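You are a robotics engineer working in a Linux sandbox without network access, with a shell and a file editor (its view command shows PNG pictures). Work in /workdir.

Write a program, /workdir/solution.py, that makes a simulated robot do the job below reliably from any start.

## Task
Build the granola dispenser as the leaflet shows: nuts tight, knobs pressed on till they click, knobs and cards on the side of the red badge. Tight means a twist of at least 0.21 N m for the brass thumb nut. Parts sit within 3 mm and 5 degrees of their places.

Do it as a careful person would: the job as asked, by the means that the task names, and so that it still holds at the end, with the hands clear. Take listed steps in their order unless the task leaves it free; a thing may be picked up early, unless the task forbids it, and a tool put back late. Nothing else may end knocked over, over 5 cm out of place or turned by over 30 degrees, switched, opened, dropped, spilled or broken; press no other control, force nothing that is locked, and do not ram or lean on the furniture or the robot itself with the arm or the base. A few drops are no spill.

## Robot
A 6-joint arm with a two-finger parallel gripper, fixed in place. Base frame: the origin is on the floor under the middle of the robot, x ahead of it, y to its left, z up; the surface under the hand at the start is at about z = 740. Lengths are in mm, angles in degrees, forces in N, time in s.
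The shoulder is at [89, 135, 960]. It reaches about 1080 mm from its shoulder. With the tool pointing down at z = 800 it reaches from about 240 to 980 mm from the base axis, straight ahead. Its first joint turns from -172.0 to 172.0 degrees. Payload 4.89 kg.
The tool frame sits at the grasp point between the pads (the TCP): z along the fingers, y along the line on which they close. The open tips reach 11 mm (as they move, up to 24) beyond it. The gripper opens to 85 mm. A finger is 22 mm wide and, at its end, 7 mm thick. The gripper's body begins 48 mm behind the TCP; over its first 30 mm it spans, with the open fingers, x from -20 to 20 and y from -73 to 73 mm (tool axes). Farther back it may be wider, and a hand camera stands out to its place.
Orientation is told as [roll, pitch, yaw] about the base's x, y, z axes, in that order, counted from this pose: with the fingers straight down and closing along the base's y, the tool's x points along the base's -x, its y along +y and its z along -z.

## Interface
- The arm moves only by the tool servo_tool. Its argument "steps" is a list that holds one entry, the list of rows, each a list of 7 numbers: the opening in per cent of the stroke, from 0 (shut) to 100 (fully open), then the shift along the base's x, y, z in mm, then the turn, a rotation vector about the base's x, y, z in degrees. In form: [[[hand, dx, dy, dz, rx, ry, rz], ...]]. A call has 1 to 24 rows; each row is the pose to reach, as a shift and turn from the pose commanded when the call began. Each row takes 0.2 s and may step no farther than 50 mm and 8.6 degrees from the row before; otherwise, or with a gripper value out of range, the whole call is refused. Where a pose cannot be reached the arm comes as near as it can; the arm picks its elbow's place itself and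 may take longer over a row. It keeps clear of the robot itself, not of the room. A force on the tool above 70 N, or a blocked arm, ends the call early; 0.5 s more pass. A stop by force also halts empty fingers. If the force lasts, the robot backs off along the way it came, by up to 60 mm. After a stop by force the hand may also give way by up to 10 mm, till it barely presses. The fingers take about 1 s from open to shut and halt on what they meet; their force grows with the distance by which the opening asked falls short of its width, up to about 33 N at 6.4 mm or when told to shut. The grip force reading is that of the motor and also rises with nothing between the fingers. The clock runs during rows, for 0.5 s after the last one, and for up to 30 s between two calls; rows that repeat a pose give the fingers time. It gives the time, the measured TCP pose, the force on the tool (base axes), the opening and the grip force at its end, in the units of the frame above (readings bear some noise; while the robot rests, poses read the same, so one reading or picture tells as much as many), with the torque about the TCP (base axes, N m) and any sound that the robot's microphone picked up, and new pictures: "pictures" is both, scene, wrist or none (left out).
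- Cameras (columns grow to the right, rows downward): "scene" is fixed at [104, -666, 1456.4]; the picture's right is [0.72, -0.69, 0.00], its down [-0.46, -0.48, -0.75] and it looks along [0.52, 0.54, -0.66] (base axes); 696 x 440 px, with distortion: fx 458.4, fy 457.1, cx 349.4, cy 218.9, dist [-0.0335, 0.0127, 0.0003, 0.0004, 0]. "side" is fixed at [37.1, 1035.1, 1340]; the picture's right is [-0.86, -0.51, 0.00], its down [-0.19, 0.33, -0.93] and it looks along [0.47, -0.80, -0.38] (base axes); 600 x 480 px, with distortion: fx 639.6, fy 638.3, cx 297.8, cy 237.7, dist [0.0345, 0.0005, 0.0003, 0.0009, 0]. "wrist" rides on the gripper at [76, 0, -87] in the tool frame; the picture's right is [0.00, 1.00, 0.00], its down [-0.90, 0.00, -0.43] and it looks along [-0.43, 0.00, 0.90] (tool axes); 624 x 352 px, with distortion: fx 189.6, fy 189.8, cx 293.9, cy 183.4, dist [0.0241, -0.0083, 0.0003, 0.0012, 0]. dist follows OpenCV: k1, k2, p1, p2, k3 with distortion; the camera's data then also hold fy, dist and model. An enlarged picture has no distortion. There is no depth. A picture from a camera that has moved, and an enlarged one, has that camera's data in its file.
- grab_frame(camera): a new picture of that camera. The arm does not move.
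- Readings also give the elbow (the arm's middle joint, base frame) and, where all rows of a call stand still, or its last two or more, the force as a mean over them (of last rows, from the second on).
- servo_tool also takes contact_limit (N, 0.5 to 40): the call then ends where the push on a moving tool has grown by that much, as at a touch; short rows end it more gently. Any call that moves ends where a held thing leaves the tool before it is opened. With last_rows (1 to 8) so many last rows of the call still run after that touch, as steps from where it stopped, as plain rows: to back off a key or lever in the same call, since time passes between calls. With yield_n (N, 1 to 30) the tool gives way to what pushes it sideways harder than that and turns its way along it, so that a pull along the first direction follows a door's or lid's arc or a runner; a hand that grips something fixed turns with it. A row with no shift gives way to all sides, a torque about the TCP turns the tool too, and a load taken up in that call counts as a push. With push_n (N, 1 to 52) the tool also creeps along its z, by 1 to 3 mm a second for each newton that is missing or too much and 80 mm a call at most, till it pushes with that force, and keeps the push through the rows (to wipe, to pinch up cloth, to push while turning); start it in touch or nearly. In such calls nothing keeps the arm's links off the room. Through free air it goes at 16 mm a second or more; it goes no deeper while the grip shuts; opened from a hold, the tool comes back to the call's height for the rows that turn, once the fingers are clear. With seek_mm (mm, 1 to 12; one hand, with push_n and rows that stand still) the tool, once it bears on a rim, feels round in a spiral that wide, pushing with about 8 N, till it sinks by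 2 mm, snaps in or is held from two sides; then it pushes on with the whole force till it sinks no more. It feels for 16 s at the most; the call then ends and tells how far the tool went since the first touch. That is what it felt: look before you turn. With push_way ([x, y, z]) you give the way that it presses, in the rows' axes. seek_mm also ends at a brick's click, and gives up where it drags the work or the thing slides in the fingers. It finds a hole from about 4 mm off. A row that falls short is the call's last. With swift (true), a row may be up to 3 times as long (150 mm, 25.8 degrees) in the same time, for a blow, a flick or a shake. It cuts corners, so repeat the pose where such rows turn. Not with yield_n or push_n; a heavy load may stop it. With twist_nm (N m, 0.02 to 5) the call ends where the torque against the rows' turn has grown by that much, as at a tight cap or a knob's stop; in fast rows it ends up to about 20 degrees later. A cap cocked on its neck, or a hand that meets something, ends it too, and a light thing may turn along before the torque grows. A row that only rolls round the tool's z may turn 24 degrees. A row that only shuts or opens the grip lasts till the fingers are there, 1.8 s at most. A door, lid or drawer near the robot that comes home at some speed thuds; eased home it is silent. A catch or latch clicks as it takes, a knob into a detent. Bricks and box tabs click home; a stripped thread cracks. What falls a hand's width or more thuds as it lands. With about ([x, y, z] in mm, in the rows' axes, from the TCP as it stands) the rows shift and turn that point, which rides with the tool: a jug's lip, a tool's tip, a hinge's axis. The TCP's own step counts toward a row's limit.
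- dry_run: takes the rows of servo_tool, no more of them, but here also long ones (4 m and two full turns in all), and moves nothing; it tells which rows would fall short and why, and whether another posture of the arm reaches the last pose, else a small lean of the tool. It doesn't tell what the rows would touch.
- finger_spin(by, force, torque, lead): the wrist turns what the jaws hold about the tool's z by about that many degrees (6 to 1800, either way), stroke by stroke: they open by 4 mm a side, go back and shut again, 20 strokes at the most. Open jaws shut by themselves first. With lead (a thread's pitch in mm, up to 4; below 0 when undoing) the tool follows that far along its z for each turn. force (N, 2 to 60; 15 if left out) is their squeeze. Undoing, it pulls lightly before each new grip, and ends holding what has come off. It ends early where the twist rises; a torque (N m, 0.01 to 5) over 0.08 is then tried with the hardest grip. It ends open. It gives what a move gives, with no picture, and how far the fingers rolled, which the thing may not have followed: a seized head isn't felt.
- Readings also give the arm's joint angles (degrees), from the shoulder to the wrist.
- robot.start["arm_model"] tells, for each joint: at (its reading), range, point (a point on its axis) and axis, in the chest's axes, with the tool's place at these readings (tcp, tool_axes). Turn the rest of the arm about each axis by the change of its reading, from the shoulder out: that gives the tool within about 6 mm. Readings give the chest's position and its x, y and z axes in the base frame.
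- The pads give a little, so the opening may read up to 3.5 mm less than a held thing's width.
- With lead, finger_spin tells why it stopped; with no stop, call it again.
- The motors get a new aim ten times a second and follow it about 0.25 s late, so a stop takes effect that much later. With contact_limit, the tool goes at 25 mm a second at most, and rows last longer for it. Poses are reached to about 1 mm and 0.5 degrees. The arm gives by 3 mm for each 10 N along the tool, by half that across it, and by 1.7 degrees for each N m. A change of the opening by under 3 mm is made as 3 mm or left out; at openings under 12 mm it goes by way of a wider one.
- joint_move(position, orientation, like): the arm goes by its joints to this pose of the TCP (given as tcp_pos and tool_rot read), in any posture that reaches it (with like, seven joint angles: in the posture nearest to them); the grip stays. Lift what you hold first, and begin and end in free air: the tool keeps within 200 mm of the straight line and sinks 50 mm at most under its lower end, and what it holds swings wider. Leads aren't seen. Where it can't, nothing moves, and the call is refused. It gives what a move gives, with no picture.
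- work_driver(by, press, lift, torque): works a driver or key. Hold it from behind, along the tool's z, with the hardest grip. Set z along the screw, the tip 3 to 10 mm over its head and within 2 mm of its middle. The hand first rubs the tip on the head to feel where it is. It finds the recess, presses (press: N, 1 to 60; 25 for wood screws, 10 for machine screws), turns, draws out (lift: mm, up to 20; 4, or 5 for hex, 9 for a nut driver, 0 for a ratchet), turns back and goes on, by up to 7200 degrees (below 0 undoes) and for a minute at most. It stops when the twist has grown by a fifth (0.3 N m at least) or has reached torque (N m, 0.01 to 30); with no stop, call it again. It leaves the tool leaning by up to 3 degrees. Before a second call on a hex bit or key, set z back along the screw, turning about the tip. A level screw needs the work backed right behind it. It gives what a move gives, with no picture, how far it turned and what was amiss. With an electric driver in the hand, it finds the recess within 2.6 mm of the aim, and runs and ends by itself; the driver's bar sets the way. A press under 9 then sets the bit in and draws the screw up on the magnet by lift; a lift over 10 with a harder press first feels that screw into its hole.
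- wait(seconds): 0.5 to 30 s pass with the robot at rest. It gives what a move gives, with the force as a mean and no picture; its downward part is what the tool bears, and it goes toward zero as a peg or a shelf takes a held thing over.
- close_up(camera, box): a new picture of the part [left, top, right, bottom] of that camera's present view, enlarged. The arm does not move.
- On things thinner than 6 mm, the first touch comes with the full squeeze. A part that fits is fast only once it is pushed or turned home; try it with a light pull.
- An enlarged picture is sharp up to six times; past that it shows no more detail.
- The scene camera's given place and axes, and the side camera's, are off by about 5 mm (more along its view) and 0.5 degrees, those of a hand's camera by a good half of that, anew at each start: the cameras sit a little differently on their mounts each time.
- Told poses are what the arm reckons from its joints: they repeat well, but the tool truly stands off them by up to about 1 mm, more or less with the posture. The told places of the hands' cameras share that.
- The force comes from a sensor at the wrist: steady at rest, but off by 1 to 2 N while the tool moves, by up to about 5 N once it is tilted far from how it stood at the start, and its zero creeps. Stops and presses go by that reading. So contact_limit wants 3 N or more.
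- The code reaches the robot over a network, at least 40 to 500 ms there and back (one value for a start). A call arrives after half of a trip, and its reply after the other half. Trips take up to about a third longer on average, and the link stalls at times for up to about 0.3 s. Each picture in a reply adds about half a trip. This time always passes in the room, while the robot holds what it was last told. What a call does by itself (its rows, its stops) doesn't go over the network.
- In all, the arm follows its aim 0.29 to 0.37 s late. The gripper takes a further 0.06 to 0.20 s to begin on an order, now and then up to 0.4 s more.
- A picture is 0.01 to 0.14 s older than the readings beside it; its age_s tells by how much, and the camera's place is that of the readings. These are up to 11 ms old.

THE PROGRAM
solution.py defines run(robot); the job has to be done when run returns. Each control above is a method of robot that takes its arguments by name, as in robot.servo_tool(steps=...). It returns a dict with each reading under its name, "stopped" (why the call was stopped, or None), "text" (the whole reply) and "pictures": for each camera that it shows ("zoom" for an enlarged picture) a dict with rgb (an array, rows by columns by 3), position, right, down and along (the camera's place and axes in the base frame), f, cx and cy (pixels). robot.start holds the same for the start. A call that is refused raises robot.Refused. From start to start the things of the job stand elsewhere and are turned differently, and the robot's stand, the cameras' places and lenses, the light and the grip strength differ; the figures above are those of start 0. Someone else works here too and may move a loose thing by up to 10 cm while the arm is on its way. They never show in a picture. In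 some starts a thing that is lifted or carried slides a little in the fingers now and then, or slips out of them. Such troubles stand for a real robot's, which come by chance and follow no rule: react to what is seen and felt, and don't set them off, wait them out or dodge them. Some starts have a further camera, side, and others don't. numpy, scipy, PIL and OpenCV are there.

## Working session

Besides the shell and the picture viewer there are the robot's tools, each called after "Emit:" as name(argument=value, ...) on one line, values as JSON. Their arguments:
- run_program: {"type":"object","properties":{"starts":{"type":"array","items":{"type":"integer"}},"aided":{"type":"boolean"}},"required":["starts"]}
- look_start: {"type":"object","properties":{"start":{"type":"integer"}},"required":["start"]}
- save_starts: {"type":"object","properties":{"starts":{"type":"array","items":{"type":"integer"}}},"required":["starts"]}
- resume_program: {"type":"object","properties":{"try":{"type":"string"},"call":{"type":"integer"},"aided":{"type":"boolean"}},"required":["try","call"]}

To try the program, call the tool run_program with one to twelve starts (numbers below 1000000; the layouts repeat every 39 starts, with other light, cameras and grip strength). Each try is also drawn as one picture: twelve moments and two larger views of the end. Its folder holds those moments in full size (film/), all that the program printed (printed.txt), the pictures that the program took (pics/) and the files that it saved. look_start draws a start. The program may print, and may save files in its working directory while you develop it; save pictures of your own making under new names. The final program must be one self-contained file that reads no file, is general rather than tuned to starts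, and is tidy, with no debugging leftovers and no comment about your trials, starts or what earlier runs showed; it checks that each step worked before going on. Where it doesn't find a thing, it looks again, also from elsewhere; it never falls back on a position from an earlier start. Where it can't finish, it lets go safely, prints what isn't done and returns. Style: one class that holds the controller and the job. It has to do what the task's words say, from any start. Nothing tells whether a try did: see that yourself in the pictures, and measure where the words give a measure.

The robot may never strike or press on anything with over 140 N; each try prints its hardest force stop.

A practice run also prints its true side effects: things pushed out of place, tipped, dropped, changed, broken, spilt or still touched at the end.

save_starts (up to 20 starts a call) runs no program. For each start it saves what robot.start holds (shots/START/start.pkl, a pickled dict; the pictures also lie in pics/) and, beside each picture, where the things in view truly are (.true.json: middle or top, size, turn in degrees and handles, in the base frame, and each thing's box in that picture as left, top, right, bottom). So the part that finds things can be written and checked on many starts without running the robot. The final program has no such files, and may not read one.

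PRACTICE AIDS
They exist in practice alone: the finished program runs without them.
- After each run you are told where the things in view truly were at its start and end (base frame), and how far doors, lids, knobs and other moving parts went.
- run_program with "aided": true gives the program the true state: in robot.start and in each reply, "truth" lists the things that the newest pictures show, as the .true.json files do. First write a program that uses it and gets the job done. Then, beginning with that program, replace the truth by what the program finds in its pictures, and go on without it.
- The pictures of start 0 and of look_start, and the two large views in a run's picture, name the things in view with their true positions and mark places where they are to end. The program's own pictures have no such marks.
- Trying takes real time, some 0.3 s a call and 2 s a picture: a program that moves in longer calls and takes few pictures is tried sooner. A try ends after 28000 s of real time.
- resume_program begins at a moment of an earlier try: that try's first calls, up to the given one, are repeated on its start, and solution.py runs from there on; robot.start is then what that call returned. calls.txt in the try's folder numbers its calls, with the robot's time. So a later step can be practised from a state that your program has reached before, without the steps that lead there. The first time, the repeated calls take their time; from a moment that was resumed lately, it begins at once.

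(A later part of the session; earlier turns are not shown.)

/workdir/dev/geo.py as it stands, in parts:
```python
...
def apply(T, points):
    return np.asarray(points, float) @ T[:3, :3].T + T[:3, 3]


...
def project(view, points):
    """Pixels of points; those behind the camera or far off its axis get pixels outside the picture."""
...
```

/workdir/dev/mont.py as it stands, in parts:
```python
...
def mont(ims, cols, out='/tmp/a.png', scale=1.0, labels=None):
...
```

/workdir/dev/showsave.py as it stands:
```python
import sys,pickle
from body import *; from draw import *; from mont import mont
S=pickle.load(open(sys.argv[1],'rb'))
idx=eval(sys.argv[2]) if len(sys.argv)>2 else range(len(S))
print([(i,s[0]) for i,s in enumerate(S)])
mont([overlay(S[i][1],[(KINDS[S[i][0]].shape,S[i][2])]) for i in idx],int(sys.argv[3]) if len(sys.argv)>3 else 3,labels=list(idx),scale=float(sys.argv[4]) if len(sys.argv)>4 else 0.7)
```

```bash
cd /workdir; head -40 runs/013_start0/log.txt | cut -c1-220; cd dev; python3 showsave.py ../runs/013_start0/save.pkl "range(8)" 3 0.8
```

```text
  38 found [('seal', (532.0), (-342.0), 78), ('seal', (685.0), (375.0), 16), ('lid', (817.0), (303.0), -1), ('stand', (745.0), (-48.0), -90), ('bridge', (608.0), (-47.0), 89), ('lid', (744.0), (-426.0), 82), ('catcher', 
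  54 calibration [608.3  -48.69 739.7 ] r[ 0.14  0.26 89.46] [ 1.1  -1.42 -1.35] r[-0.26 -0.22 -0.48] 0.77 7
  54   views [0.87 0.77 0.76 0.8  0.85 0.86 0.81]
  58    measure stand moved [-0.3  0.4  0. ] r[ 0.    0.   -0.11] 0.7 #0
  58 checkpoint catcher 0
  58 STEP catcher 0 lean 0 cost 5.8 at [519.38 -50.45 739.7 ] r[ 0.    0.   90.08] t 111.2
  61    measure catcher moved [ 0.95 -0.83  0.  ] r[0.   0.   0.19] 0.83 #1
  64    measure catcher moved [ 0.34 -0.25  0.  ] r[ 0.    0.   -0.02] 0.84 #2
  69    grip 58.0 32.4 [ 0.  -0.4  0.4]
  70    measure catcher moved [-2.45 -0.2   0.  ] r[0.   0.   0.09] 0.84 #3
  70    grasp off plan [-3.47 -0.66  0.08] r[-0.01  0.04 -0.12]
  70    in hand [0.18 0.   0.62] r[-0.   -0.02 -0.  ] 0.89 #4
  74    in hand [ 0.2  -0.05 -0.09] r[ 0.   -0.04 -0.  ] 0.79 #5
  74    measure stand moved [0.06 0.69 0.  ] r[0.   0.   0.04] 0.74 #6
  77    in hand [0.25 0.02 0.04] r[ 0.    0.01 -0.  ] 0.82 #7
  82    stopped: stopped in row 4: the force on the tool changed by as much as was asked; the commanded pos [-0.4 -3.1 -1.3] []
  82    short [ 0.82 -0.47  4.41] [-0.4 -3.1 -1.3]
  83 Traceback (most recent call last):
  File "solution.py", line 1409, in run
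    j=DispenserBuilder(robot); j.run()
                               ~~~~~^^
  File "solution.py", line 1373, in run
    self.build()
    ~~~~~~~~~~^^
  File "solution.py", line 1379, in build
    self.step(name, side, on, place)
    ~~~~~~~~~^^^^^^^^^^^^^^^^^^^^^^^
  File "solution.py", line 1362, in step
    {'nut': self.screw_on, 'knob': self.press_on}.get(name, self.seat)(support, inverse(support.T) @ plan.goal)
    ~~~~~~~~~~~~~~~~~~~~~~~~~~~~~~~~~~~~~~~~~~~~~~~~~~~~~~~~~~~~~~~~~~^^^^^^^^^^^^^^^^^^^^^^^^^^^^^^^^^^^^^^^^^
  File "solution.py", line 1295, in seat
    raise Trouble(f'the {part.kind} does not go in')
<run_path>.Trouble: the catcher does not go in

[(0, 'stand'), (1, 'catcher'), (2, 'catcher'), (3, 'catcher'), (4, 'catcher'), (5, 'catcher'), (6, 'stand'), (7, 'catcher')]
```

View /tmp/a.png

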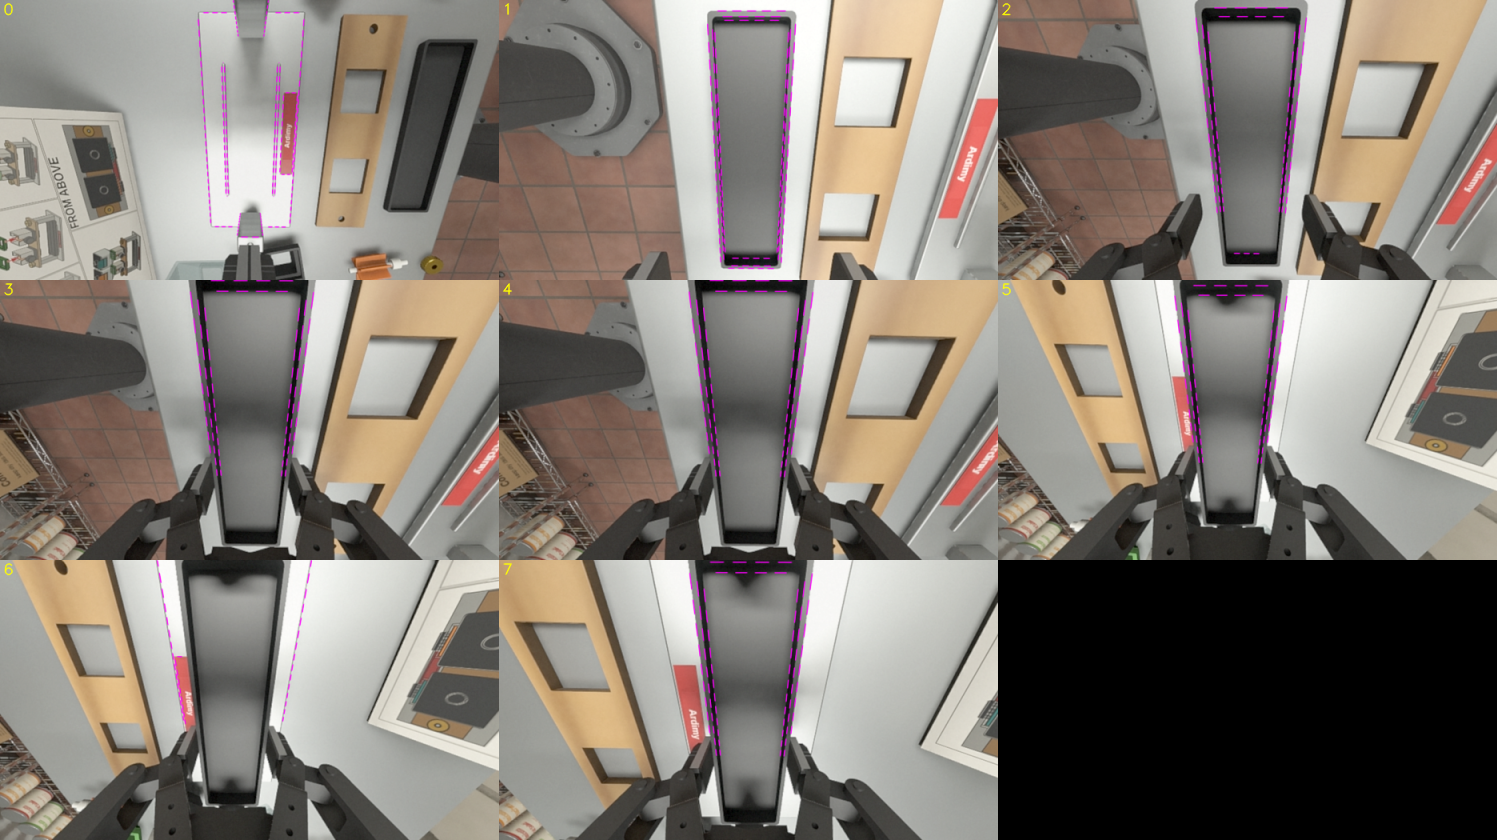

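```bash
cd /workdir/dev; python3 - <<'E'
import pickle
from body import *; from draw import *; from mont import mont
S=pickle.load(open('../runs/013_start0/save.pkl','rb'))
T=S[2][2]; ims=[]
for i in (1,2,3):
    v=S[i][1]
    for e in (-1,1):
        c=project(v,apply(T,[e*98,0,10])); k=4; M=np.float32([[k,0,250-k*c[0]],[0,k,110-k*c[1]]])
        im=cv2.warpAffine(np.uint8(255*(v.rgb/255)**.55),M,(500,220),flags=cv2.INTER_CUBIC)
        for (x,z),col in (((102.4,2.8),(255,0,0)),((102.4,16.9),(0,255,0)),((99.4,16.9),(0,200,255)),((99.4,4.5),(255,0,255))):
            for y in(-15,0,15):
                p=project(v,apply(T,[e*x,y,z]))*k+M[:,2]; cv2.circle(im,(int(p[0]),int(p[1])),2,col,-1)
        ims.append(im)
v=S[3][1]; im=v.rgb.copy()
for f in apply(v.hand,v.fingers): cv2.polylines(im,[np.int32(project(v,f))],True,(0,255,255))
mont(ims+[im[120:,60:560]],2)
E
```

```text
(no output)
```

View /tmp/a.png

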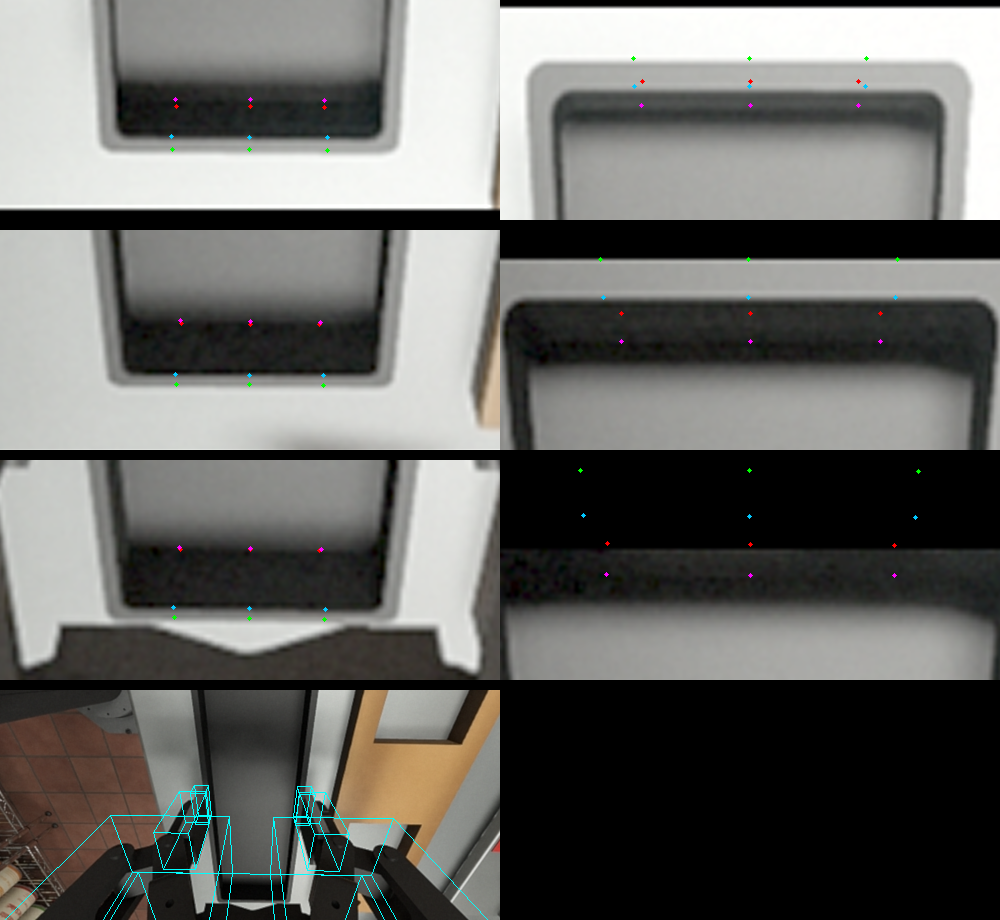

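```bash
cd /workdir/dev; wc -l *.py; cat geo.py
```

```text
   140 body.py
     8 build.py
    19 calib0.py
    35 col.py
   213 ctl.py
    32 dbg.py
    34 dims.py
    15 draw.py
    21 feas.py
   244 find.py
    26 ft.py
    20 ft2.py
    11 ft3.py
    15 ft4.py
   310 geo.py
   329 job.py
    28 leaf.py
    23 leaf2.py
    57 models.py
    12 mont.py
   146 parts.py
    33 plan.py
    23 rect.py
     6 showsave.py
     7 sv.py
    83 t1.py
    25 t2.py
    14 tri.py
     9 truth.py
  1938 total
import functools
import itertools
from types import SimpleNamespace as Record

import cv2
import numpy as np
from scipy.spatial.transform import Rotation

X, Y, Z = np.eye(3)


# ---------------------------------------------------------------- poses (4 x 4, mm and degrees)

def pose(x=0.0, y=0.0, z=0.0, yaw=0.0):
    T = turn(Z * yaw)
    T[:3, 3] = x, y, z
    return T


def turn(rotvec, about=(0.0, 0.0, 0.0)):
    T = np.eye(4)
    T[:3, :3] = Rotation.from_rotvec(np.radians(rotvec)).as_matrix()
    T[:3, 3] = about - T[:3, :3] @ about
    return T


def shift(vector):
    T = np.eye(4)
    T[:3, 3] = vector
    return T


def inverse(T):
    out = np.eye(4)
    out[:3, :3] = T[:3, :3].T
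    out[:3, 3] = -T[:3, :3].T @ T[:3, 3]
    return out


def apply(T, points):
    return np.asarray(points, float) @ T[:3, :3].T + T[:3, 3]


def rotvec_of(T):
    return np.degrees(Rotation.from_matrix(T[:3, :3]).as_rotvec())


def yaw_of(T):
    return np.degrees(np.arctan2(T[1, 0], T[0, 0]))


def wrap(angle, period=360.0):
    return (angle + period / 2) % period - period / 2


def unit(v):
    return v / np.maximum(np.linalg.norm(v, axis=-1, keepdims=True), 1e-9)


def twisted(T, twist):
    """T moved by a small shift (mm) and turn (degrees) along its own axes."""
    return T @ shift(twist[:3]) @ turn(twist[3:])


# ---------------------------------------------------------------- shapes: edges, faces and rods

def shape(edges=(), faces=(), rods=()):
    """Edges show in pictures, faces hide them, and rods (end, end, radius) show by their outline."""
    return Record(edges=np.reshape(edges, (-1, 2, 3)).astype(float),
                  faces=np.reshape(faces, (-1, 4, 3)).astype(float), rods=list(rods))


def join(*shapes):
    return shape(np.concatenate([s.edges for s in shapes]), np.concatenate([s.faces for s in shapes]),
                 [rod for s in shapes for rod in s.rods])


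def placed(s, T):
    return shape(apply(T, s.edges), apply(T, s.faces), [(apply(T, a), apply(T, b), r) for a, b, r in s.rods])


def both(s):
    """A shape and its mirror image in x."""
    return join(s, placed(s, np.diag([-1.0, 1, 1, 1])))


def lofted(rings, marked, trim=0.0):
    rings = np.array(rings, float)
    after = np.roll(rings, -1, axis=1)
    inward = unit(after - rings) * trim
    edges = np.stack([rings + inward, after - inward], 2)[list(marked)]
    return shape(edges, np.stack([rings[:-1], after[:-1], after[1:], rings[1:]], 2))


def square(profile, marked=(), longer=0.0, trim=3.0):
    """A profile of (half width, height) swept round a rectangle; the marked corners give edges."""
    return lofted([[(sx * (r + longer), sy * r, z) for sx, sy in ((1, 1), (-1, 1), (-1, -1), (1, -1))]
                   for r, z in profile], marked, trim)


def lathe(profile, marked=(), outlined=(), sides=20):
    """A profile of (radius, height) swept round z; outlined names its straight stretches."""
    a = np.arange(sides) * 2 * np.pi / sides
    grow = 1 + (np.pi / sides) ** 2 / 3
    s = lofted([np.stack([r * grow * np.cos(a), r * grow * np.sin(a), z + 0 * a], 1) for r, z in profile], marked)
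    s.faces[..., :2] *= 0.98
    s.rods = [(Z * profile[i][1], Z * profile[i + 1][1], profile[i][0]) for i in outlined]
    return s


def block(xs, ys, zs, marked=(), trim=1.0):
    """A box; marked may hold 0 for the edges of its foot and 1 for those of its top."""
    rings = [[(xs[0], ys[0], z), (xs[1], ys[0], z), (xs[1], ys[1], z), (xs[0], ys[1], z)] for z in zs]
    return join(lofted(rings, marked, trim), shape(faces=rings))


def lines(*edges):
    return shape(edges)


def hidden(points, eye, faces):
    """Which points have a face between them and the eye."""
    if not len(faces) or not len(points):
        return np.zeros(len(points), bool)
    rays = eye - points
    length = np.linalg.norm(rays, axis=1, keepdims=True)
    rays = rays / length
    normal = unit(np.cross(faces[:, 2] - faces[:, 0], faces[:, 3] - faces[:, 1]))
    slope = rays @ normal.T
    depth = ((faces[:, 0] * normal).sum(1) - points @ normal.T) / np.where(abs(slope) < 1e-6, 1e-6, slope)
    hit = (depth > 0.5) & (depth < length) & (abs(slope) > 1e-3)
    for i in range(4):
        inward = np.cross(normal, faces[:, (i + 1) % 4] - faces[:, i])
        hit &= points @ inward.T + depth * (rays @ inward.T) >= (faces[:, i] * inward).sum(1) - 1e-6
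    return hit.any(1)


def visible_pieces(s, eye, blockers=None, length=10.0):
    """The shape's edges and outlines, cut into short pieces, that the eye (in its frame) can see."""
    edges = list(s.edges)
    for a, b, r in s.rods:
        axis = unit(b - a)
        toward = eye - a - axis * ((eye - a) @ axis)
        near = r / max(np.linalg.norm(toward), 1.01 * r)
        for side in (-1, 1):
            out = r * (unit(toward) * near + side * np.cross(axis, unit(toward)) * np.sqrt(1 - near ** 2))
            edges.append(np.array([a + out + axis * 0.7, b + out - axis * 0.7]))
    pieces = []
    for a, b in edges:
        cuts = np.linspace(a, b, max(1, round(np.linalg.norm(b - a) / length)) + 1)
        pieces.append(np.stack([cuts[:-1], cuts[1:]], 1))
    pieces = np.concatenate(pieces)
    faces = s.faces if blockers is None else np.concatenate([s.faces, blockers])
    probes = pieces[:, :1] + (pieces[:, 1:] - pieces[:, :1]) * np.array([0.15, 0.85])[:, None]
    return pieces[~hidden(probes.reshape(-1, 3), eye, faces).reshape(-1, 2).any(1)]


# ---------------------------------------------------------------- pictures

def view_of(picture, correction=np.eye(4)):
    """A picture with its camera's pose and a tone-evened copy for finding edges."""
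    told = np.eye(4)
    u, _, vt = np.linalg.svd(np.stack([picture['right'], picture['down'], picture['along']], 1))
    told[:3, :3], told[:3, 3] = u @ vt, picture['position']
    tone = cv2.GaussianBlur(16 * np.sqrt(picture['rgb'].astype(np.float32) + 6), (0, 0), 0.7)
    return Record(rgb=picture['rgb'], tone=tone, told=told, T=told @ correction, size=picture['rgb'].shape[1::-1],
                  f=np.array([picture['f'], picture.get('fy', picture['f'])]),
                  c=np.array([picture['cx'], picture['cy']]), dist=picture.get('dist'), blockers=np.zeros((0, 4, 3)))


def project(view, points):
    """Pixels of points; those behind the camera or far off its axis get pixels outside the picture."""
    local = apply(inverse(view.T), points)
    xy = local[..., :2] / np.maximum(local[..., 2:], 1e-3)
    if view.dist is not None:
        k1, k2, p1, p2 = view.dist[:4]
        x, y = xy[..., 0], xy[..., 1]
        r2 = np.minimum(x * x + y * y, 4.5)
        k = 1 + k1 * r2 + k2 * r2 * r2
        xy = np.stack([x * k + 2 * p1 * np.clip(x * y, -3, 3) + p2 * (r2 + 2 * np.minimum(x * x, 4.5)),
                       y * k + 2 * p2 * np.clip(x * y, -3, 3) + p1 * (r2 + 2 * np.minimum(y * y, 4.5))], -1)
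    return np.clip(xy * view.f + view.c, -1e4, 1e4)


def inside(view, pixels, border=2):
    return ((pixels >= border) & (pixels <= np.array(view.size) - 1 - border)).all(-1)


def sample(image, pixels):
    grid = np.asarray(pixels, np.float32).reshape(len(pixels), -1, 2)
    found = cv2.remap(image, grid, None, cv2.INTER_LINEAR, borderMode=cv2.BORDER_REPLICATE)
    return found.reshape(pixels.shape[:-1] + image.shape[2:])


# ---------------------------------------------------------------- fitting a shape to pictures

def edge_evidence(s, T, view, reach, length=10.0):
    """For each visible piece of edge: where the picture shows edges across it, within reach (mm)."""
    back = inverse(T)
    pieces = apply(T, visible_pieces(s, apply(back, view.T[:3, 3]), apply(back, view.blockers), length))
    ends = project(view, pieces)
    span = np.linalg.norm(ends[:, 1] - ends[:, 0], axis=1)
    keep = inside(view, ends).all(1) & (span > 1.5)
    pieces, ends, span = pieces[keep], ends[keep], span[keep]
    if not len(pieces):
        return None
    middle = pieces.mean(1)
    across = unit(ends[:, 1] - ends[:, 0]) @ np.array([[0, 1], [-1, 0]])
    here = project(view, middle)
    gain = np.stack([((project(view, middle + 0.1 * e) - here) * across).sum(1) / 0.1 for e in (X, Y, Z)], 1)
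    scale = np.linalg.norm(gain, axis=1)
    half = int(np.ceil(reach * np.median(scale) / 0.5)) + 4
    steps = np.arange(-half, half + 1) * 0.5
    count = int(np.clip(np.median(span) / 1.5, 4, 14))
    along = ends[:, :1] + (ends[:, 1:] - ends[:, :1]) * ((np.arange(count) + 0.5) / count)[:, None]
    profile = sample(view.tone, along[:, :, None] + across[:, None, None] * steps[:, None]).mean(1)
    change = profile[:, 2:] - profile[:, :-2]
    grey = change.mean(2, keepdims=True)
    slope = np.sqrt(grey[..., 0] ** 2 + 3 * ((change - grey) ** 2).mean(2))
    before, at, after = slope[:, :-2], slope[:, 1:-1], slope[:, 2:]
    peak = np.where((at >= before) & (at > after), at, 0)
    place = steps[2:-2] + 0.25 * (before - after) / np.minimum(before - 2 * at + after, -1e-6)
    best = np.argsort(-peak, axis=1)[:, :int(4 + reach)]
    peak, place = np.take_along_axis(peak, best, 1), np.take_along_axis(place, best, 1)
    floor = 0.8 + 3 * np.percentile(slope, 25)
    strength = peak ** 2 / (peak ** 2 + floor ** 2 + 0.04 * peak[:, :1] ** 2)
    return Record(points=middle, normal=gain / scale[:, None], offset=np.where(peak > 0, place, 0) / scale[:, None],
                  strength=strength, weight=np.minimum(np.linalg.norm(pieces[:, 1] - pieces[:, 0], axis=1) / 8, 1) ** 0.5,
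                  pixel=1 / scale)


def twist_rates(evidence, T):
    """How far each piece moves across itself for each mm and degree of a twist of the frame T."""
    normal = evidence.normal @ T[:3, :3]
    return np.hstack([normal, np.radians(np.cross(apply(inverse(T), evidence.points), normal))])


def stacked(found):
    width = max(e.offset.shape[1] for e in found)
    wide = {key: np.vstack([np.pad(getattr(e, key), ((0, 0), (0, width - e.offset.shape[1]))) for e in found])
            for key in ('offset', 'strength')}
    return Record(**wide, **{key: np.concatenate([getattr(e, key) for e in found])
                             for key in ('points', 'normal', 'weight', 'pixel')})


def agreement(evidence, moved, blur):
    """How well each piece, moved across itself so far, lies on an edge, and that edge's offset."""
    width = np.hypot(blur, 0.6 * evidence.pixel)[:, None]
    match = evidence.strength * np.exp(-0.5 * ((evidence.offset - moved[..., None]) / width) ** 2)
    best = match.argmax(-1)
    return match.max(-1), evidence.offset[np.arange(len(width)), best]


def settle(evidence, rates, start, spread, blurs):
    """Weighted least squares on the nearest edges; spread is the expected size of each unknown."""
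    x = np.array(start, float)
    for blur in blurs:
        for _ in range(4):
            match, offset = agreement(evidence, rates @ x, blur)
            w = match * evidence.weight / (0.3 ** 2 + evidence.pixel ** 2)
            x = np.linalg.solve((rates.T * w) @ rates + np.diag(1 / np.square(spread)), (rates.T * w) @ offset)
    return x, np.average(agreement(evidence, rates @ x, 0.35)[0], weights=evidence.weight)


FLAT = (0, 1, 5)


def fit(s, T, views, reach=3.0, free=FLAT, swing=3.0):
    """The pose near T (within about reach mm and swing degrees, in the free ways) that suits the views best.

    Returns the pose and the share of the visible edges that the pictures bear out."""
    free, score = list(free), 0.0
    radius = np.linalg.norm(s.edges[..., :2], axis=-1).max()
    while True:
        limits = np.array([reach] * 3 + [swing] * 3)[free]
        scope = reach + (np.radians(swing) * radius * 0.7 if max(free) > 2 else 0)
        found = [e for e in (edge_evidence(s, T, v, 1.2 * scope + 0.5) for v in views) if e]
        if sum(len(e.points) for e in found) < 4:
            return T, 0.0
        evidence = stacked(found)
        rates = twist_rates(evidence, T)[:, free]
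        last = reach <= 1.0
        count = {1: 81, 2: 13, 3: 7}.get(len(free), 5)
        blur = max(0.4, scope / max(5, count - 2))
        if last or len(free) > 4:
            x, score = settle(evidence, rates, 0 * limits, limits * 3, (blur * 1.5, blur, 0.3 if last else blur / 2))
        else:
            grid = np.array(list(itertools.product(np.linspace(-1, 1, count), repeat=len(free)))) * limits
            totals = agreement(evidence, grid @ rates.T, blur)[0] @ evidence.weight
            x, score = max((settle(evidence, rates, grid[i], limits * 3, (blur, blur / 2, 0.3))
                            for i in np.argsort(-totals)[:6]), key=lambda result: result[1])
        twist = np.zeros(6)
        twist[free] = x
        T = twisted(T, twist)
        if last:
            return T, score
        reach, swing = (1.0, min(swing, np.degrees(1 / radius))) if reach <= 4 else (reach / 3, swing / 2.5)


def calibration(s, T, views):
    """Fits the shape's pose and the camera's place on the hand together; returns both and the share of edges borne out."""
    correction = np.eye(4)
    for reach, blurs in ((9, (4, 3, 2)), (6, (3, 2, 1)), (3, (1, 0.6, 0.4)), (1.5, (0.5, 0.3)), (1.5, (0.4, 0.3))):
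        for view in views:
            view.T = view.told @ correction
        found = [(e, view) for view in views for e in [edge_evidence(s, T, view, reach)] if e]
        rates = np.vstack([np.hstack([twist_rates(e, T), -twist_rates(e, view.T)]) for e, view in found])
        x, score = settle(stacked([e for e, _ in found]), rates, np.zeros(12), (10, 10, 10, 1, 1, 5, 5, 5, 5, 1, 1, 1), blurs)
        T, correction = twisted(T, x[:6]), twisted(correction, x[6:])
    return T, correction, score
```

```bash
cd /workdir/dev; cat parts.py body.py
```

```text
from geo import *


# ---------------------------------------------------------------- the kit
# A part's frame has its origin in the middle of its foot, z up and -y toward the badge's side.

PLATE_TOP, POST_TOP, STUD_TOP, STUD_X, BAY_X = 10.0, 98.0, 118.0, 115.0, 52.2
AXLE_HEIGHT, SPINDLE_END, KNOB_DEPTH = 19.2, 54.2, 11.2
SLOTS = pose(0, -22, 5), pose(0, 22, 5)


def stand_shape():
    post = join(block((105.3, 124.7), (-14.2, 14.2), (PLATE_TOP, 97.6), (1,), 2),
                lines(*[[(x, y, 14), (x, y, 95)] for x in (105.3, 124.7) for y in (-14.4, 14.4)]),
                placed(lathe([(3.8, POST_TOP), (3.8, 117), (2.9, STUD_TOP), (0, STUD_TOP)], (2,), (0,), 8), pose(STUD_X)))
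    rails = [block((-81, 81), (y * 31.4, y * 34.6), (PLATE_TOP, 12), (1,), 2) for y in (-1, 1)]
    badge = block((-50, 50), (-57.6, -40.6), (PLATE_TOP, 10.2), (1,))
    return join(block((-129, 129), (-59.4, 59.4), (0, 9.6), (1,), 4), both(post), badge, *rails)


def bridge_shape():
    window = placed(square([(24, 0), (24, 10)], (0, 1), trim=1), pose(BAY_X))
    hole = placed(lathe([(4.8, 0), (4.8, 10)], (1,), sides=10), pose(STUD_X))
    return join(square([(36, 0), (36, 10)], (1,), 92, 1), both(join(window, hole)))


def housing_shape():
    out, inn, top, slot = 28.7, 25.0, 61.0, 4.45
    walls, edges = [block((inn, out), (-out, out), (7.1, top))], [[(r, 1 - r, top), (r, r - 1, top)] for r in (out, inn)]
    for y in (-1, 1):
        walls += [block((9, out), (y * inn, y * out), (7.1, top)), block((slot, out), (y * inn, y * out), (7.1, 53.6))]
        edges.append([(out, y * out, 11), (out, y * out, top - 1)])
        for r in (out, inn):
            edges += [[(9.5, y * r, top), (r - 1, y * r, top)], [(slot, y * r, 29.6), (slot, y * r, 52.6)],
                      [(9, y * r, top), (slot, y * r, 53.6)], [(0, y * r, 28.6), (4, y * r, 28.6)]]
    foot = square([(21, 0), (24.1, 0), (24.1, 7.1), (out, 7.1), (out, 28.6), (inn, 28.6), (inn, 10.5), (21, 10.5), (21, 0)],
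                  (0, 1, 3, 7))
    return join(both(join(*walls, lines(*edges))), foot)


def wheel_shape():
    blade = join(block((3, 20.9), (-1.1, 1.1), (-22.2, 22.2)),
                 lines(*[[(20.9, y, -21), (20.9, y, 21)] for y in (-1.1, 1.1)],
                       *[[(8, y, z), (20, y, z)] for y in (-1.1, 1.1) for z in (-22.2, 22.2)]))
    axle = lathe([(0, -33), (4, -33), (4, -22.2), (4, 22.2), (4, 31), (8, 31), (8, 43), (4, 43), (4, SPINDLE_END - 0.8),
                  (3.2, SPINDLE_END), (0, SPINDLE_END)], (1, 5, 6, 9), (1, 3, 5, 7), 12)
    return placed(join(axle, *[placed(blade, pose(yaw=60 * i)) for i in range(6)]), pose(z=AXLE_HEIGHT) @ turn(X * 90))


def pocket_shape():
    cheek = join(block((28.2, 30.7), (-53.6, -46), (73, 98), (1,), 0.3),
                 lines([(30.7, -53.6, 74), (30.7, -53.6, 97)], [(28.2, -53.6, 77), (28.2, -53.6, 97)],
                       [(0, -53.6, 73), (30, -53.6, 73)], [(0, -53.6, 76), (27, -53.6, 76)]))
    return join(both(cheek), block((-30.7, 30.7), (-53.6, -46), (73, 76)))


def hopper_shape():
    glass = square([(16.7, 0), (19.7, 0), (19.7, 13.4), (46, 38.3), (46, 104.1), (42.9, 104.1), (42.9, 38.3)], range(7), trim=5)
    return join(shape(glass.edges), pocket_shape())


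def card_shape():
    return join(block((-26.2, 26.2), (-1.4, 1.4), (0, 52), (0, 1)),
                both(lines(*[[(26.2, y, 2), (26.2, y, 50)] for y in (-1.4, 1.4)])))


def grip(width, low, opening, yaws, x=0.0, y=0.0, cost=0.0):
    """A way to hold a part: its width there, the height of the finger tips and the hand's turns over (x, y)."""
    return [Record(width=width, low=low, opening=opening, T=pose(x, y, 0, yaw), cost=cost) for yaw in yaws]


def kind(form, boxes, period=360, grips=(), depth=0.0):
    """boxes (half x, half y, foot, top, middle x, middle y) enclose the part; it looks the same after
    a turn by period (0: after any); depth is how far it slides into its seat."""
    return Record(shape=form, boxes=[tuple(b) + (0, 0)[len(b) - 4:] for b in boxes], period=period, grips=grips, depth=depth)


FOUR, TWO, ROUND = (0, 90, 180, 270), (0, 180), range(0, 360, 15)
KINDS = {
    'stand': kind(stand_shape(), [(130, 60, 0, 13)] + [(10, 15, 0, STUD_TOP, x, 0) for x in (-STUD_X, STUD_X)]),
    'leaflet': kind(None, [(213, 115 - y / 2, 0, min(270, 36 + 1.73 * y), 0, 112 + y / 2) for y in range(0, 150, 15)]),
    'catcher': kind(square([(28.9, 2.8), (28.9, 16.9), (25.9, 16.9), (25.9, 4.5), (0, 4.5)], range(4), 73.5, 5),
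                    [(102.5, 29, 0, 17)], 180,
                    [g for x in (-15, 0, 15) for g in grip(58, 6.5, 74, TWO, x, cost=abs(x) / 5)], 4),
    'bridge': kind(bridge_shape(), [(128, 36, 0, 10)], 180, grip(72, 1.8, 85, TWO), 20),
    'nut': kind(lathe([(6, 0), (6, 5.7), (13.85, 5.7), (13.85, 17.3), (4.2, 17.3), (4.2, 0)], (2, 3, 4, 5), (2,), 16),
                [(13, 13, 0, 17.5)], 0, grip(28, 6, 42, ROUND)),
    'chute': kind(square([(16.8, 0), (23.7, 11.5), (23.7, 22.4), (29, 22.4), (29, 36.3), (25.9, 36.3), (24.9, 35.1),
                          (24.9, 26.4), (19.9, 26.4), (19.9, 11.5), (15.2, 0)], (0, 1, 3, 4, 5, 6, 7, 8, 10)),
                  [(29, 29, 0, 36.3)], 90, grip(58, 24.5, 72, FOUR), 22.4),
    'housing': kind(housing_shape(), [(28.7, 28.7, 0, 61)], 180, grip(57.4, 42, 72, TWO) + grip(57.4, 38, 72, (90, 270)), 7.1),
    'wheel': kind(wheel_shape(), [(21, 22.5, 0, 38.4), (8, 44, 11, 27.5, 0, -11)], 360,
                  grip(16, 10, 30, (90, 270), y=-45.5), 50),
    'knob': kind(lathe([(17, 0), (17, 18.2), (15, 20.3), (0, 20.3)], (0, 1, 2), (0,), 16),
                 [(16, 16, 0, 20.3)], 0, grip(34.5, 2, 48, ROUND), KNOB_DEPTH),
    'seal': kind(square([(24.2, 0), (24.2, 6.3), (29, 6.3), (29, 15.2), (21.8, 15.2), (20.6, 13.9), (20.6, 0)], (2, 3, 5, 6)),
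                 [(29, 29, 0, 15.2)], 90, grip(58, 7.5, 72, FOUR), 6.3),
    'hopper': kind(hopper_shape(), [(46, 46, 25, 104), (24, 24, 0, 25), (31, 4, 73, 98, 0, -50)], 360,
                   grip(3, 80, 26, TWO, y=44.5) + grip(3, 80, 26, (90, 270), -44.5) + grip(3, 80, 26, (90, 270), 44.5), 13.4),
    'card': kind(card_shape(), [(26.5, 1.5, 0, 52)], 360, grip(3, 34, 20, TWO), 29),
    'holder': kind(join(block((-33.8, 33.8), (-35.6, 35.6), (0, 22), (0, 1)), *[placed(card_shape(), slot) for slot in SLOTS]),
                   [(34, 36, 0, 22)]),
    'lid': kind(join(square([(42.6, 0), (42.6, 7.1), (45.4, 7.1), (45.4, 10.3), (0, 10.3)], (2, 3), trim=5),
                     lathe([(11.9, 10.3), (11.9, 27.3), (10, 29.5), (0, 29.5)], (0, 1, 2), (0,), 16)),
                [(45.5, 45.5, 0, 10.4), (11, 11, 10, 29.5)], 90, grip(23.8, 12.5, 40, ROUND), 7.1),
}


def spots(x, y, z):
    return [(a * x, b * y, z) for a in (-1, 1) for b in (-1, 1)]


# Colours are bounds on brightness, red over green and green over blue, as logarithms against the table's.
DARK, PALE = ((-9, -0.2, -0.2), (-0.45, 0.2, 0.2)), ((-0.4, -0.13, -0.13), (9, 0.13, 0.13))
RED, ORANGE = ((-9, 0.3, -0.2), (0.1, 9, 0.25)), ((-9, 0.2, 0.2), (0.2, 9, 9))
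BRASS, WOOD = ((-9, -0.1, 0.2), (9, 0.45, 9)), ((-0.9, 0.08, 0.1), (0.1, 0.45, 0.5))
GREEN, TEAL = ((-9, -9, 0.2), (0.2, -0.15, 9)), ((-9, -9, -0.25), (0, -0.15, 0.2))

# How many of each kind there are, and the colours that it shows at which of its points.
KIT = {
    'stand': (1, [(RED, [(x, -49, 10.2) for x in (-42, -34, 34, 42)])]),
    'catcher': (1, [(DARK, spots(50, 10, 4.5))]),
    'bridge': (1, [(WOOD, spots(90, 20, 10))]),
    'nut': (2, [(BRASS, spots(6.4, 6.4, 17.3))]),
    'chute': (2, [(DARK, spots(22.4, 10, 26.4) + spots(10, 22.4, 26.4))]),
    'housing': (2, [(PALE, spots(26.8, 15, 61) + spots(17, 26.8, 61))]),
    'wheel': (2, [(ORANGE, spots(9, 12, 22))]),
    'knob': (2, [(DARK, spots(7, 7, 20.3))]),
    'seal': (2, [(GREEN, spots(25.4, 12, 15.2) + spots(12, 25.4, 15.2))]),
    'hopper': (2, [(PALE, spots(30, 30, 30))]),
    'holder': (1, [(colour, apply(slot, spots(20, 0.7, 52) + spots(22, 0, 48))) for colour, slot in zip((ORANGE, TEAL), SLOTS)]),
    'lid': (2, [(DARK, spots(28, 28, 10.3))]),
}

# The leaflet's steps: the part, its side as seen from the badge (-1 left, 1 right), what it goes on, and where on that.
STEPS = [('catcher', 0, 'stand', pose(z=11)), ('bridge', 0, 'stand', pose(z=POST_TOP))] + [
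    (name, side, on, pose(side * x) @ place) for name, on, x, place in (
        ('nut', 'stand', STUD_X, pose(z=STUD_TOP)),
        ('chute', 'bridge', BAY_X, pose(z=-12.4)),
        ('housing', 'chute', 0, pose(z=28.9)),
        ('wheel', 'housing', 0, pose(z=32.6 - AXLE_HEIGHT)),
        ('knob', 'wheel', 0, pose(0, KNOB_DEPTH - SPINDLE_END, AXLE_HEIGHT) @ turn(X * 90)),
        ('seal', 'housing', 0, pose(z=54.7)),
        ('hopper', 'seal', 0, pose(z=1.8)),
        ('card', 'hopper', 0, pose(0, -48.7, 76)),
        ('lid', 'hopper', 0, pose(z=97))) for side in (-1, 1)]
from parts import *


# ---------------------------------------------------------------- the arm and the hand
# The hand's frame sits at the TCP with z against the fingers, y along their closing and the camera toward -x.

def tip_reach(width):
    """How far the finger tips reach beyond the TCP at this opening."""
    return min(np.sqrt(57 ** 2 - (width / 2 - 5.6) ** 2) - 32.5, 24.2)


def hand_balls(width):
    """Balls (x, y, z, radius with margin) round the hand; the first 24 are the pads."""
    tip, half = -tip_reach(width), width / 2
    knuckle = 54 + width * 0.11
    pads = [(x, s * (half + y), tip + z, 0.5) for s in (-1, 1) for x in (-11, 0, 11) for y, z in ((0, 0), (7, 0), (12, 8), (0, 14))]
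    rest = [(x, s * y, z, r) for s in (-1, 1) for x in (-5, 5) for y, z, r in (
        (half + 7, tip + 18, 8), (half + 7, tip + 30, 9), (half + 17, tip + 46, 13), (half / 2 + 5, tip + 58, 15),
        ((half + 17 + knuckle) / 2, (tip + 108) / 2, 15), (knuckle, 66, 16), (knuckle - 6, 84, 16))]
    rest += [(0, y, 68, 24) for y in (-14, 14)] + [(0, 0, z, 43) for z in (112, 145)]
    rest += [(-80, 0, 98, 25), (-55, 0, 114, 14), (43, 0, 90, 23), (43, 0, 110, 23)]
    return np.array(pads + rest, float)


def hand_faces(width):
    """Faces of the fingers, which hide things from the hand's camera."""
    tip, half = -tip_reach(width), width / 2
    blocks = [block(xs, (s * ys[0], s * ys[1]), zs) for s in (-1, 1) for xs, ys, zs in (
        ((-12, 12), (half - 1, half + 8), (tip - 1, tip + 8)), ((-12, 12), (half - 1, half + 15), (tip + 6, tip + 40)),
        ((-19, 19), (min(half, 12) - 2, half + 34), (tip + 37, 70)))]
    return join(*blocks, block((-20, 20), (-35, 35), (46, 80))).faces


def arm_of(model, chest):
    """The arm's lengths and limits from the robot's own model of it."""
    point, axis = np.array(model['point']), np.array(model['axis'])
    side = axis[1]
    flat = point - np.outer((point - point[0]) @ side, side)
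    return Record(root=point[0] + chest, upper=np.linalg.norm(flat[3] - flat[1]), fore=np.linalg.norm(flat[4] - flat[3]),
                  aside=(point[6] - point[0]) @ side, fore_aside=(point[4] - point[0]) @ side,
                  wrist=(point[5] - point[6]) @ axis[5], hand=(model['tcp'] - point[5]) @ axis[6],
                  limits=np.array(model['range'])[[0, 1, 3, 4, 5, 6]])


def posture(arm, hand):
    """Joint angles and balls round the links for this pose of the hand (elbow up), or None if out of reach."""
    up = hand[:3, 2]
    centre = hand[:3, 3] + arm.hand * up - arm.root
    far = np.hypot(*centre[:2])
    if far < arm.aside + 120:
        return None
    heading = np.arctan2(centre[1], centre[0]) - np.arcsin(arm.aside / far)
    out, side = np.array([np.cos(heading), np.sin(heading), 0]), np.array([-np.sin(heading), np.cos(heading), 0])
    link = unit(np.cross(side, up))
    wrist = centre - arm.wrist * link - arm.aside * side
    cosine = (wrist @ wrist - arm.upper ** 2 - arm.fore ** 2) / (2 * arm.upper * arm.fore)
    if abs(cosine) > 0.975:
        return None
    bend = np.arccos(cosine)
    lean = np.arctan2(wrist @ out, wrist[2]) - np.arctan2(arm.fore * np.sin(bend), arm.upper + arm.fore * cosine)
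    joints = np.degrees([heading, lean, bend, lean + bend + np.arctan2(link[2], link @ out), np.arccos(-side @ up),
                         -np.arctan2(-hand[:3, 1] @ link, hand[:3, 0] @ link)])
    if (joints < arm.limits[:, 0] + 5).any() or (joints > arm.limits[:, 1] - 5).any() or abs(joints[4] - 90) > 62:
        return None
    elbow = arm.upper * (np.sin(lean) * out + np.cos(lean) * Z)
    fore = arm.fore_aside * side
    links = ((arm.aside * side + elbow / 3, arm.aside * side + elbow, 70), (elbow + fore, wrist + fore, 54),
             (wrist + fore - 15 * side, wrist + arm.aside * side, 54), (centre - (arm.wrist + 15) * link, centre, 54),
             (centre + 15 * up, centre - 80 * up, 50))
    balls = [np.c_[np.linspace(a, b, 2 + int(np.linalg.norm(b - a) / 40)) + arm.root, np.full(2 + int(np.linalg.norm(b - a) / 40), r)]
             for a, b, r in links]
    return Record(joints=joints, balls=np.vstack(balls))


def moved_balls(T, balls):
    return np.c_[apply(T, balls[:, :3]), balls[:, 3]]


def part_balls(name):
    """Points over the faces of the boxes round a part."""
    points = []
    for hx, hy, foot, top, x, y in KINDS[name].boxes:
        axes = [np.linspace(a, b, 2 + int((b - a) / 22)) for a, b in ((x - hx, x + hx), (y - hy, y + hy), (foot, top))]
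        points += itertools.product(*axes)
    return np.c_[points, np.zeros(len(points))]


def boxes_round(thing):
    return thing.boxes if thing.kind == 'stranger' else KINDS[thing.kind].boxes


def boxes_of(things):
    """The boxes round these things, as inverse poses and half sizes."""
    found = [(inverse(thing.T @ pose(x, y, (foot + top) / 2)), (hx, hy, (top - foot) / 2))
             for thing in things for hx, hy, foot, top, x, y in boxes_round(thing)]
    return np.array([T for T, _ in found]), np.array([half for _, half in found])


def gaps(balls, boxes):
    """Each ball's distance from the nearest box."""
    frames, halves = boxes
    beyond = abs(balls[:, :3] @ frames[:, :3, :3].transpose(0, 2, 1) + frames[:, None, :3, 3]) - halves[:, None]
    return (np.linalg.norm(np.maximum(beyond, 0), axis=2) + np.minimum(beyond.max(2), 0)).min(0) - balls[:, 3]


def lean_and_yaw(T):
    """The orientation as a turn about the vertical followed by a lean."""
    axis = np.cross(Z, T[:3, 2])
    lean = unit(axis) * np.degrees(np.arctan2(np.linalg.norm(axis), T[2, 2]))
    return lean, yaw_of(turn(-lean) @ T)


def coordinates(T):
    """A pose as six numbers that can be blended: place, lean about x and y, yaw."""
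    lean, yaw = lean_and_yaw(T)
    return np.r_[T[:3, 3], lean[:2], yaw]


def pose_at(c):
    return shift(c[:3]) @ turn(np.r_[c[3:5], 0]) @ pose(yaw=c[5])


def eased(a, b, step):
    """Coordinates from a to b, gathering speed and losing it again, at most about step mm apart."""
    size = max(np.linalg.norm(b[:3] - a[:3]) / step, (np.linalg.norm(b[3:5] - a[3:5]) + abs(b[5] - a[5])) / 7)
    count = max(1, int(np.ceil(size + min(2, 1.5 * size))))
    speed = np.minimum(np.minimum(np.arange(count), np.arange(count)[::-1]) + 1, 3)
    return [a + (b - a) * share for share in np.cumsum(speed) / speed.sum()]


def hand_on(way, lean):
    """The hand's pose in a part's frame when it holds it this way, leaning about its closing line."""
    a = np.radians(lean)
    aside = -np.sign(lean) * 11 * np.cos(a) * min(1, abs(lean) / 35)
    return way.T @ pose(aside, 0, way.low + 11 * abs(np.sin(a))) @ turn(Y * lean) @ pose(z=tip_reach(way.width))


def hover_of(way):
    """How far above its hold the hand waits and looks."""
    return max(60, 125 - way.low)
```

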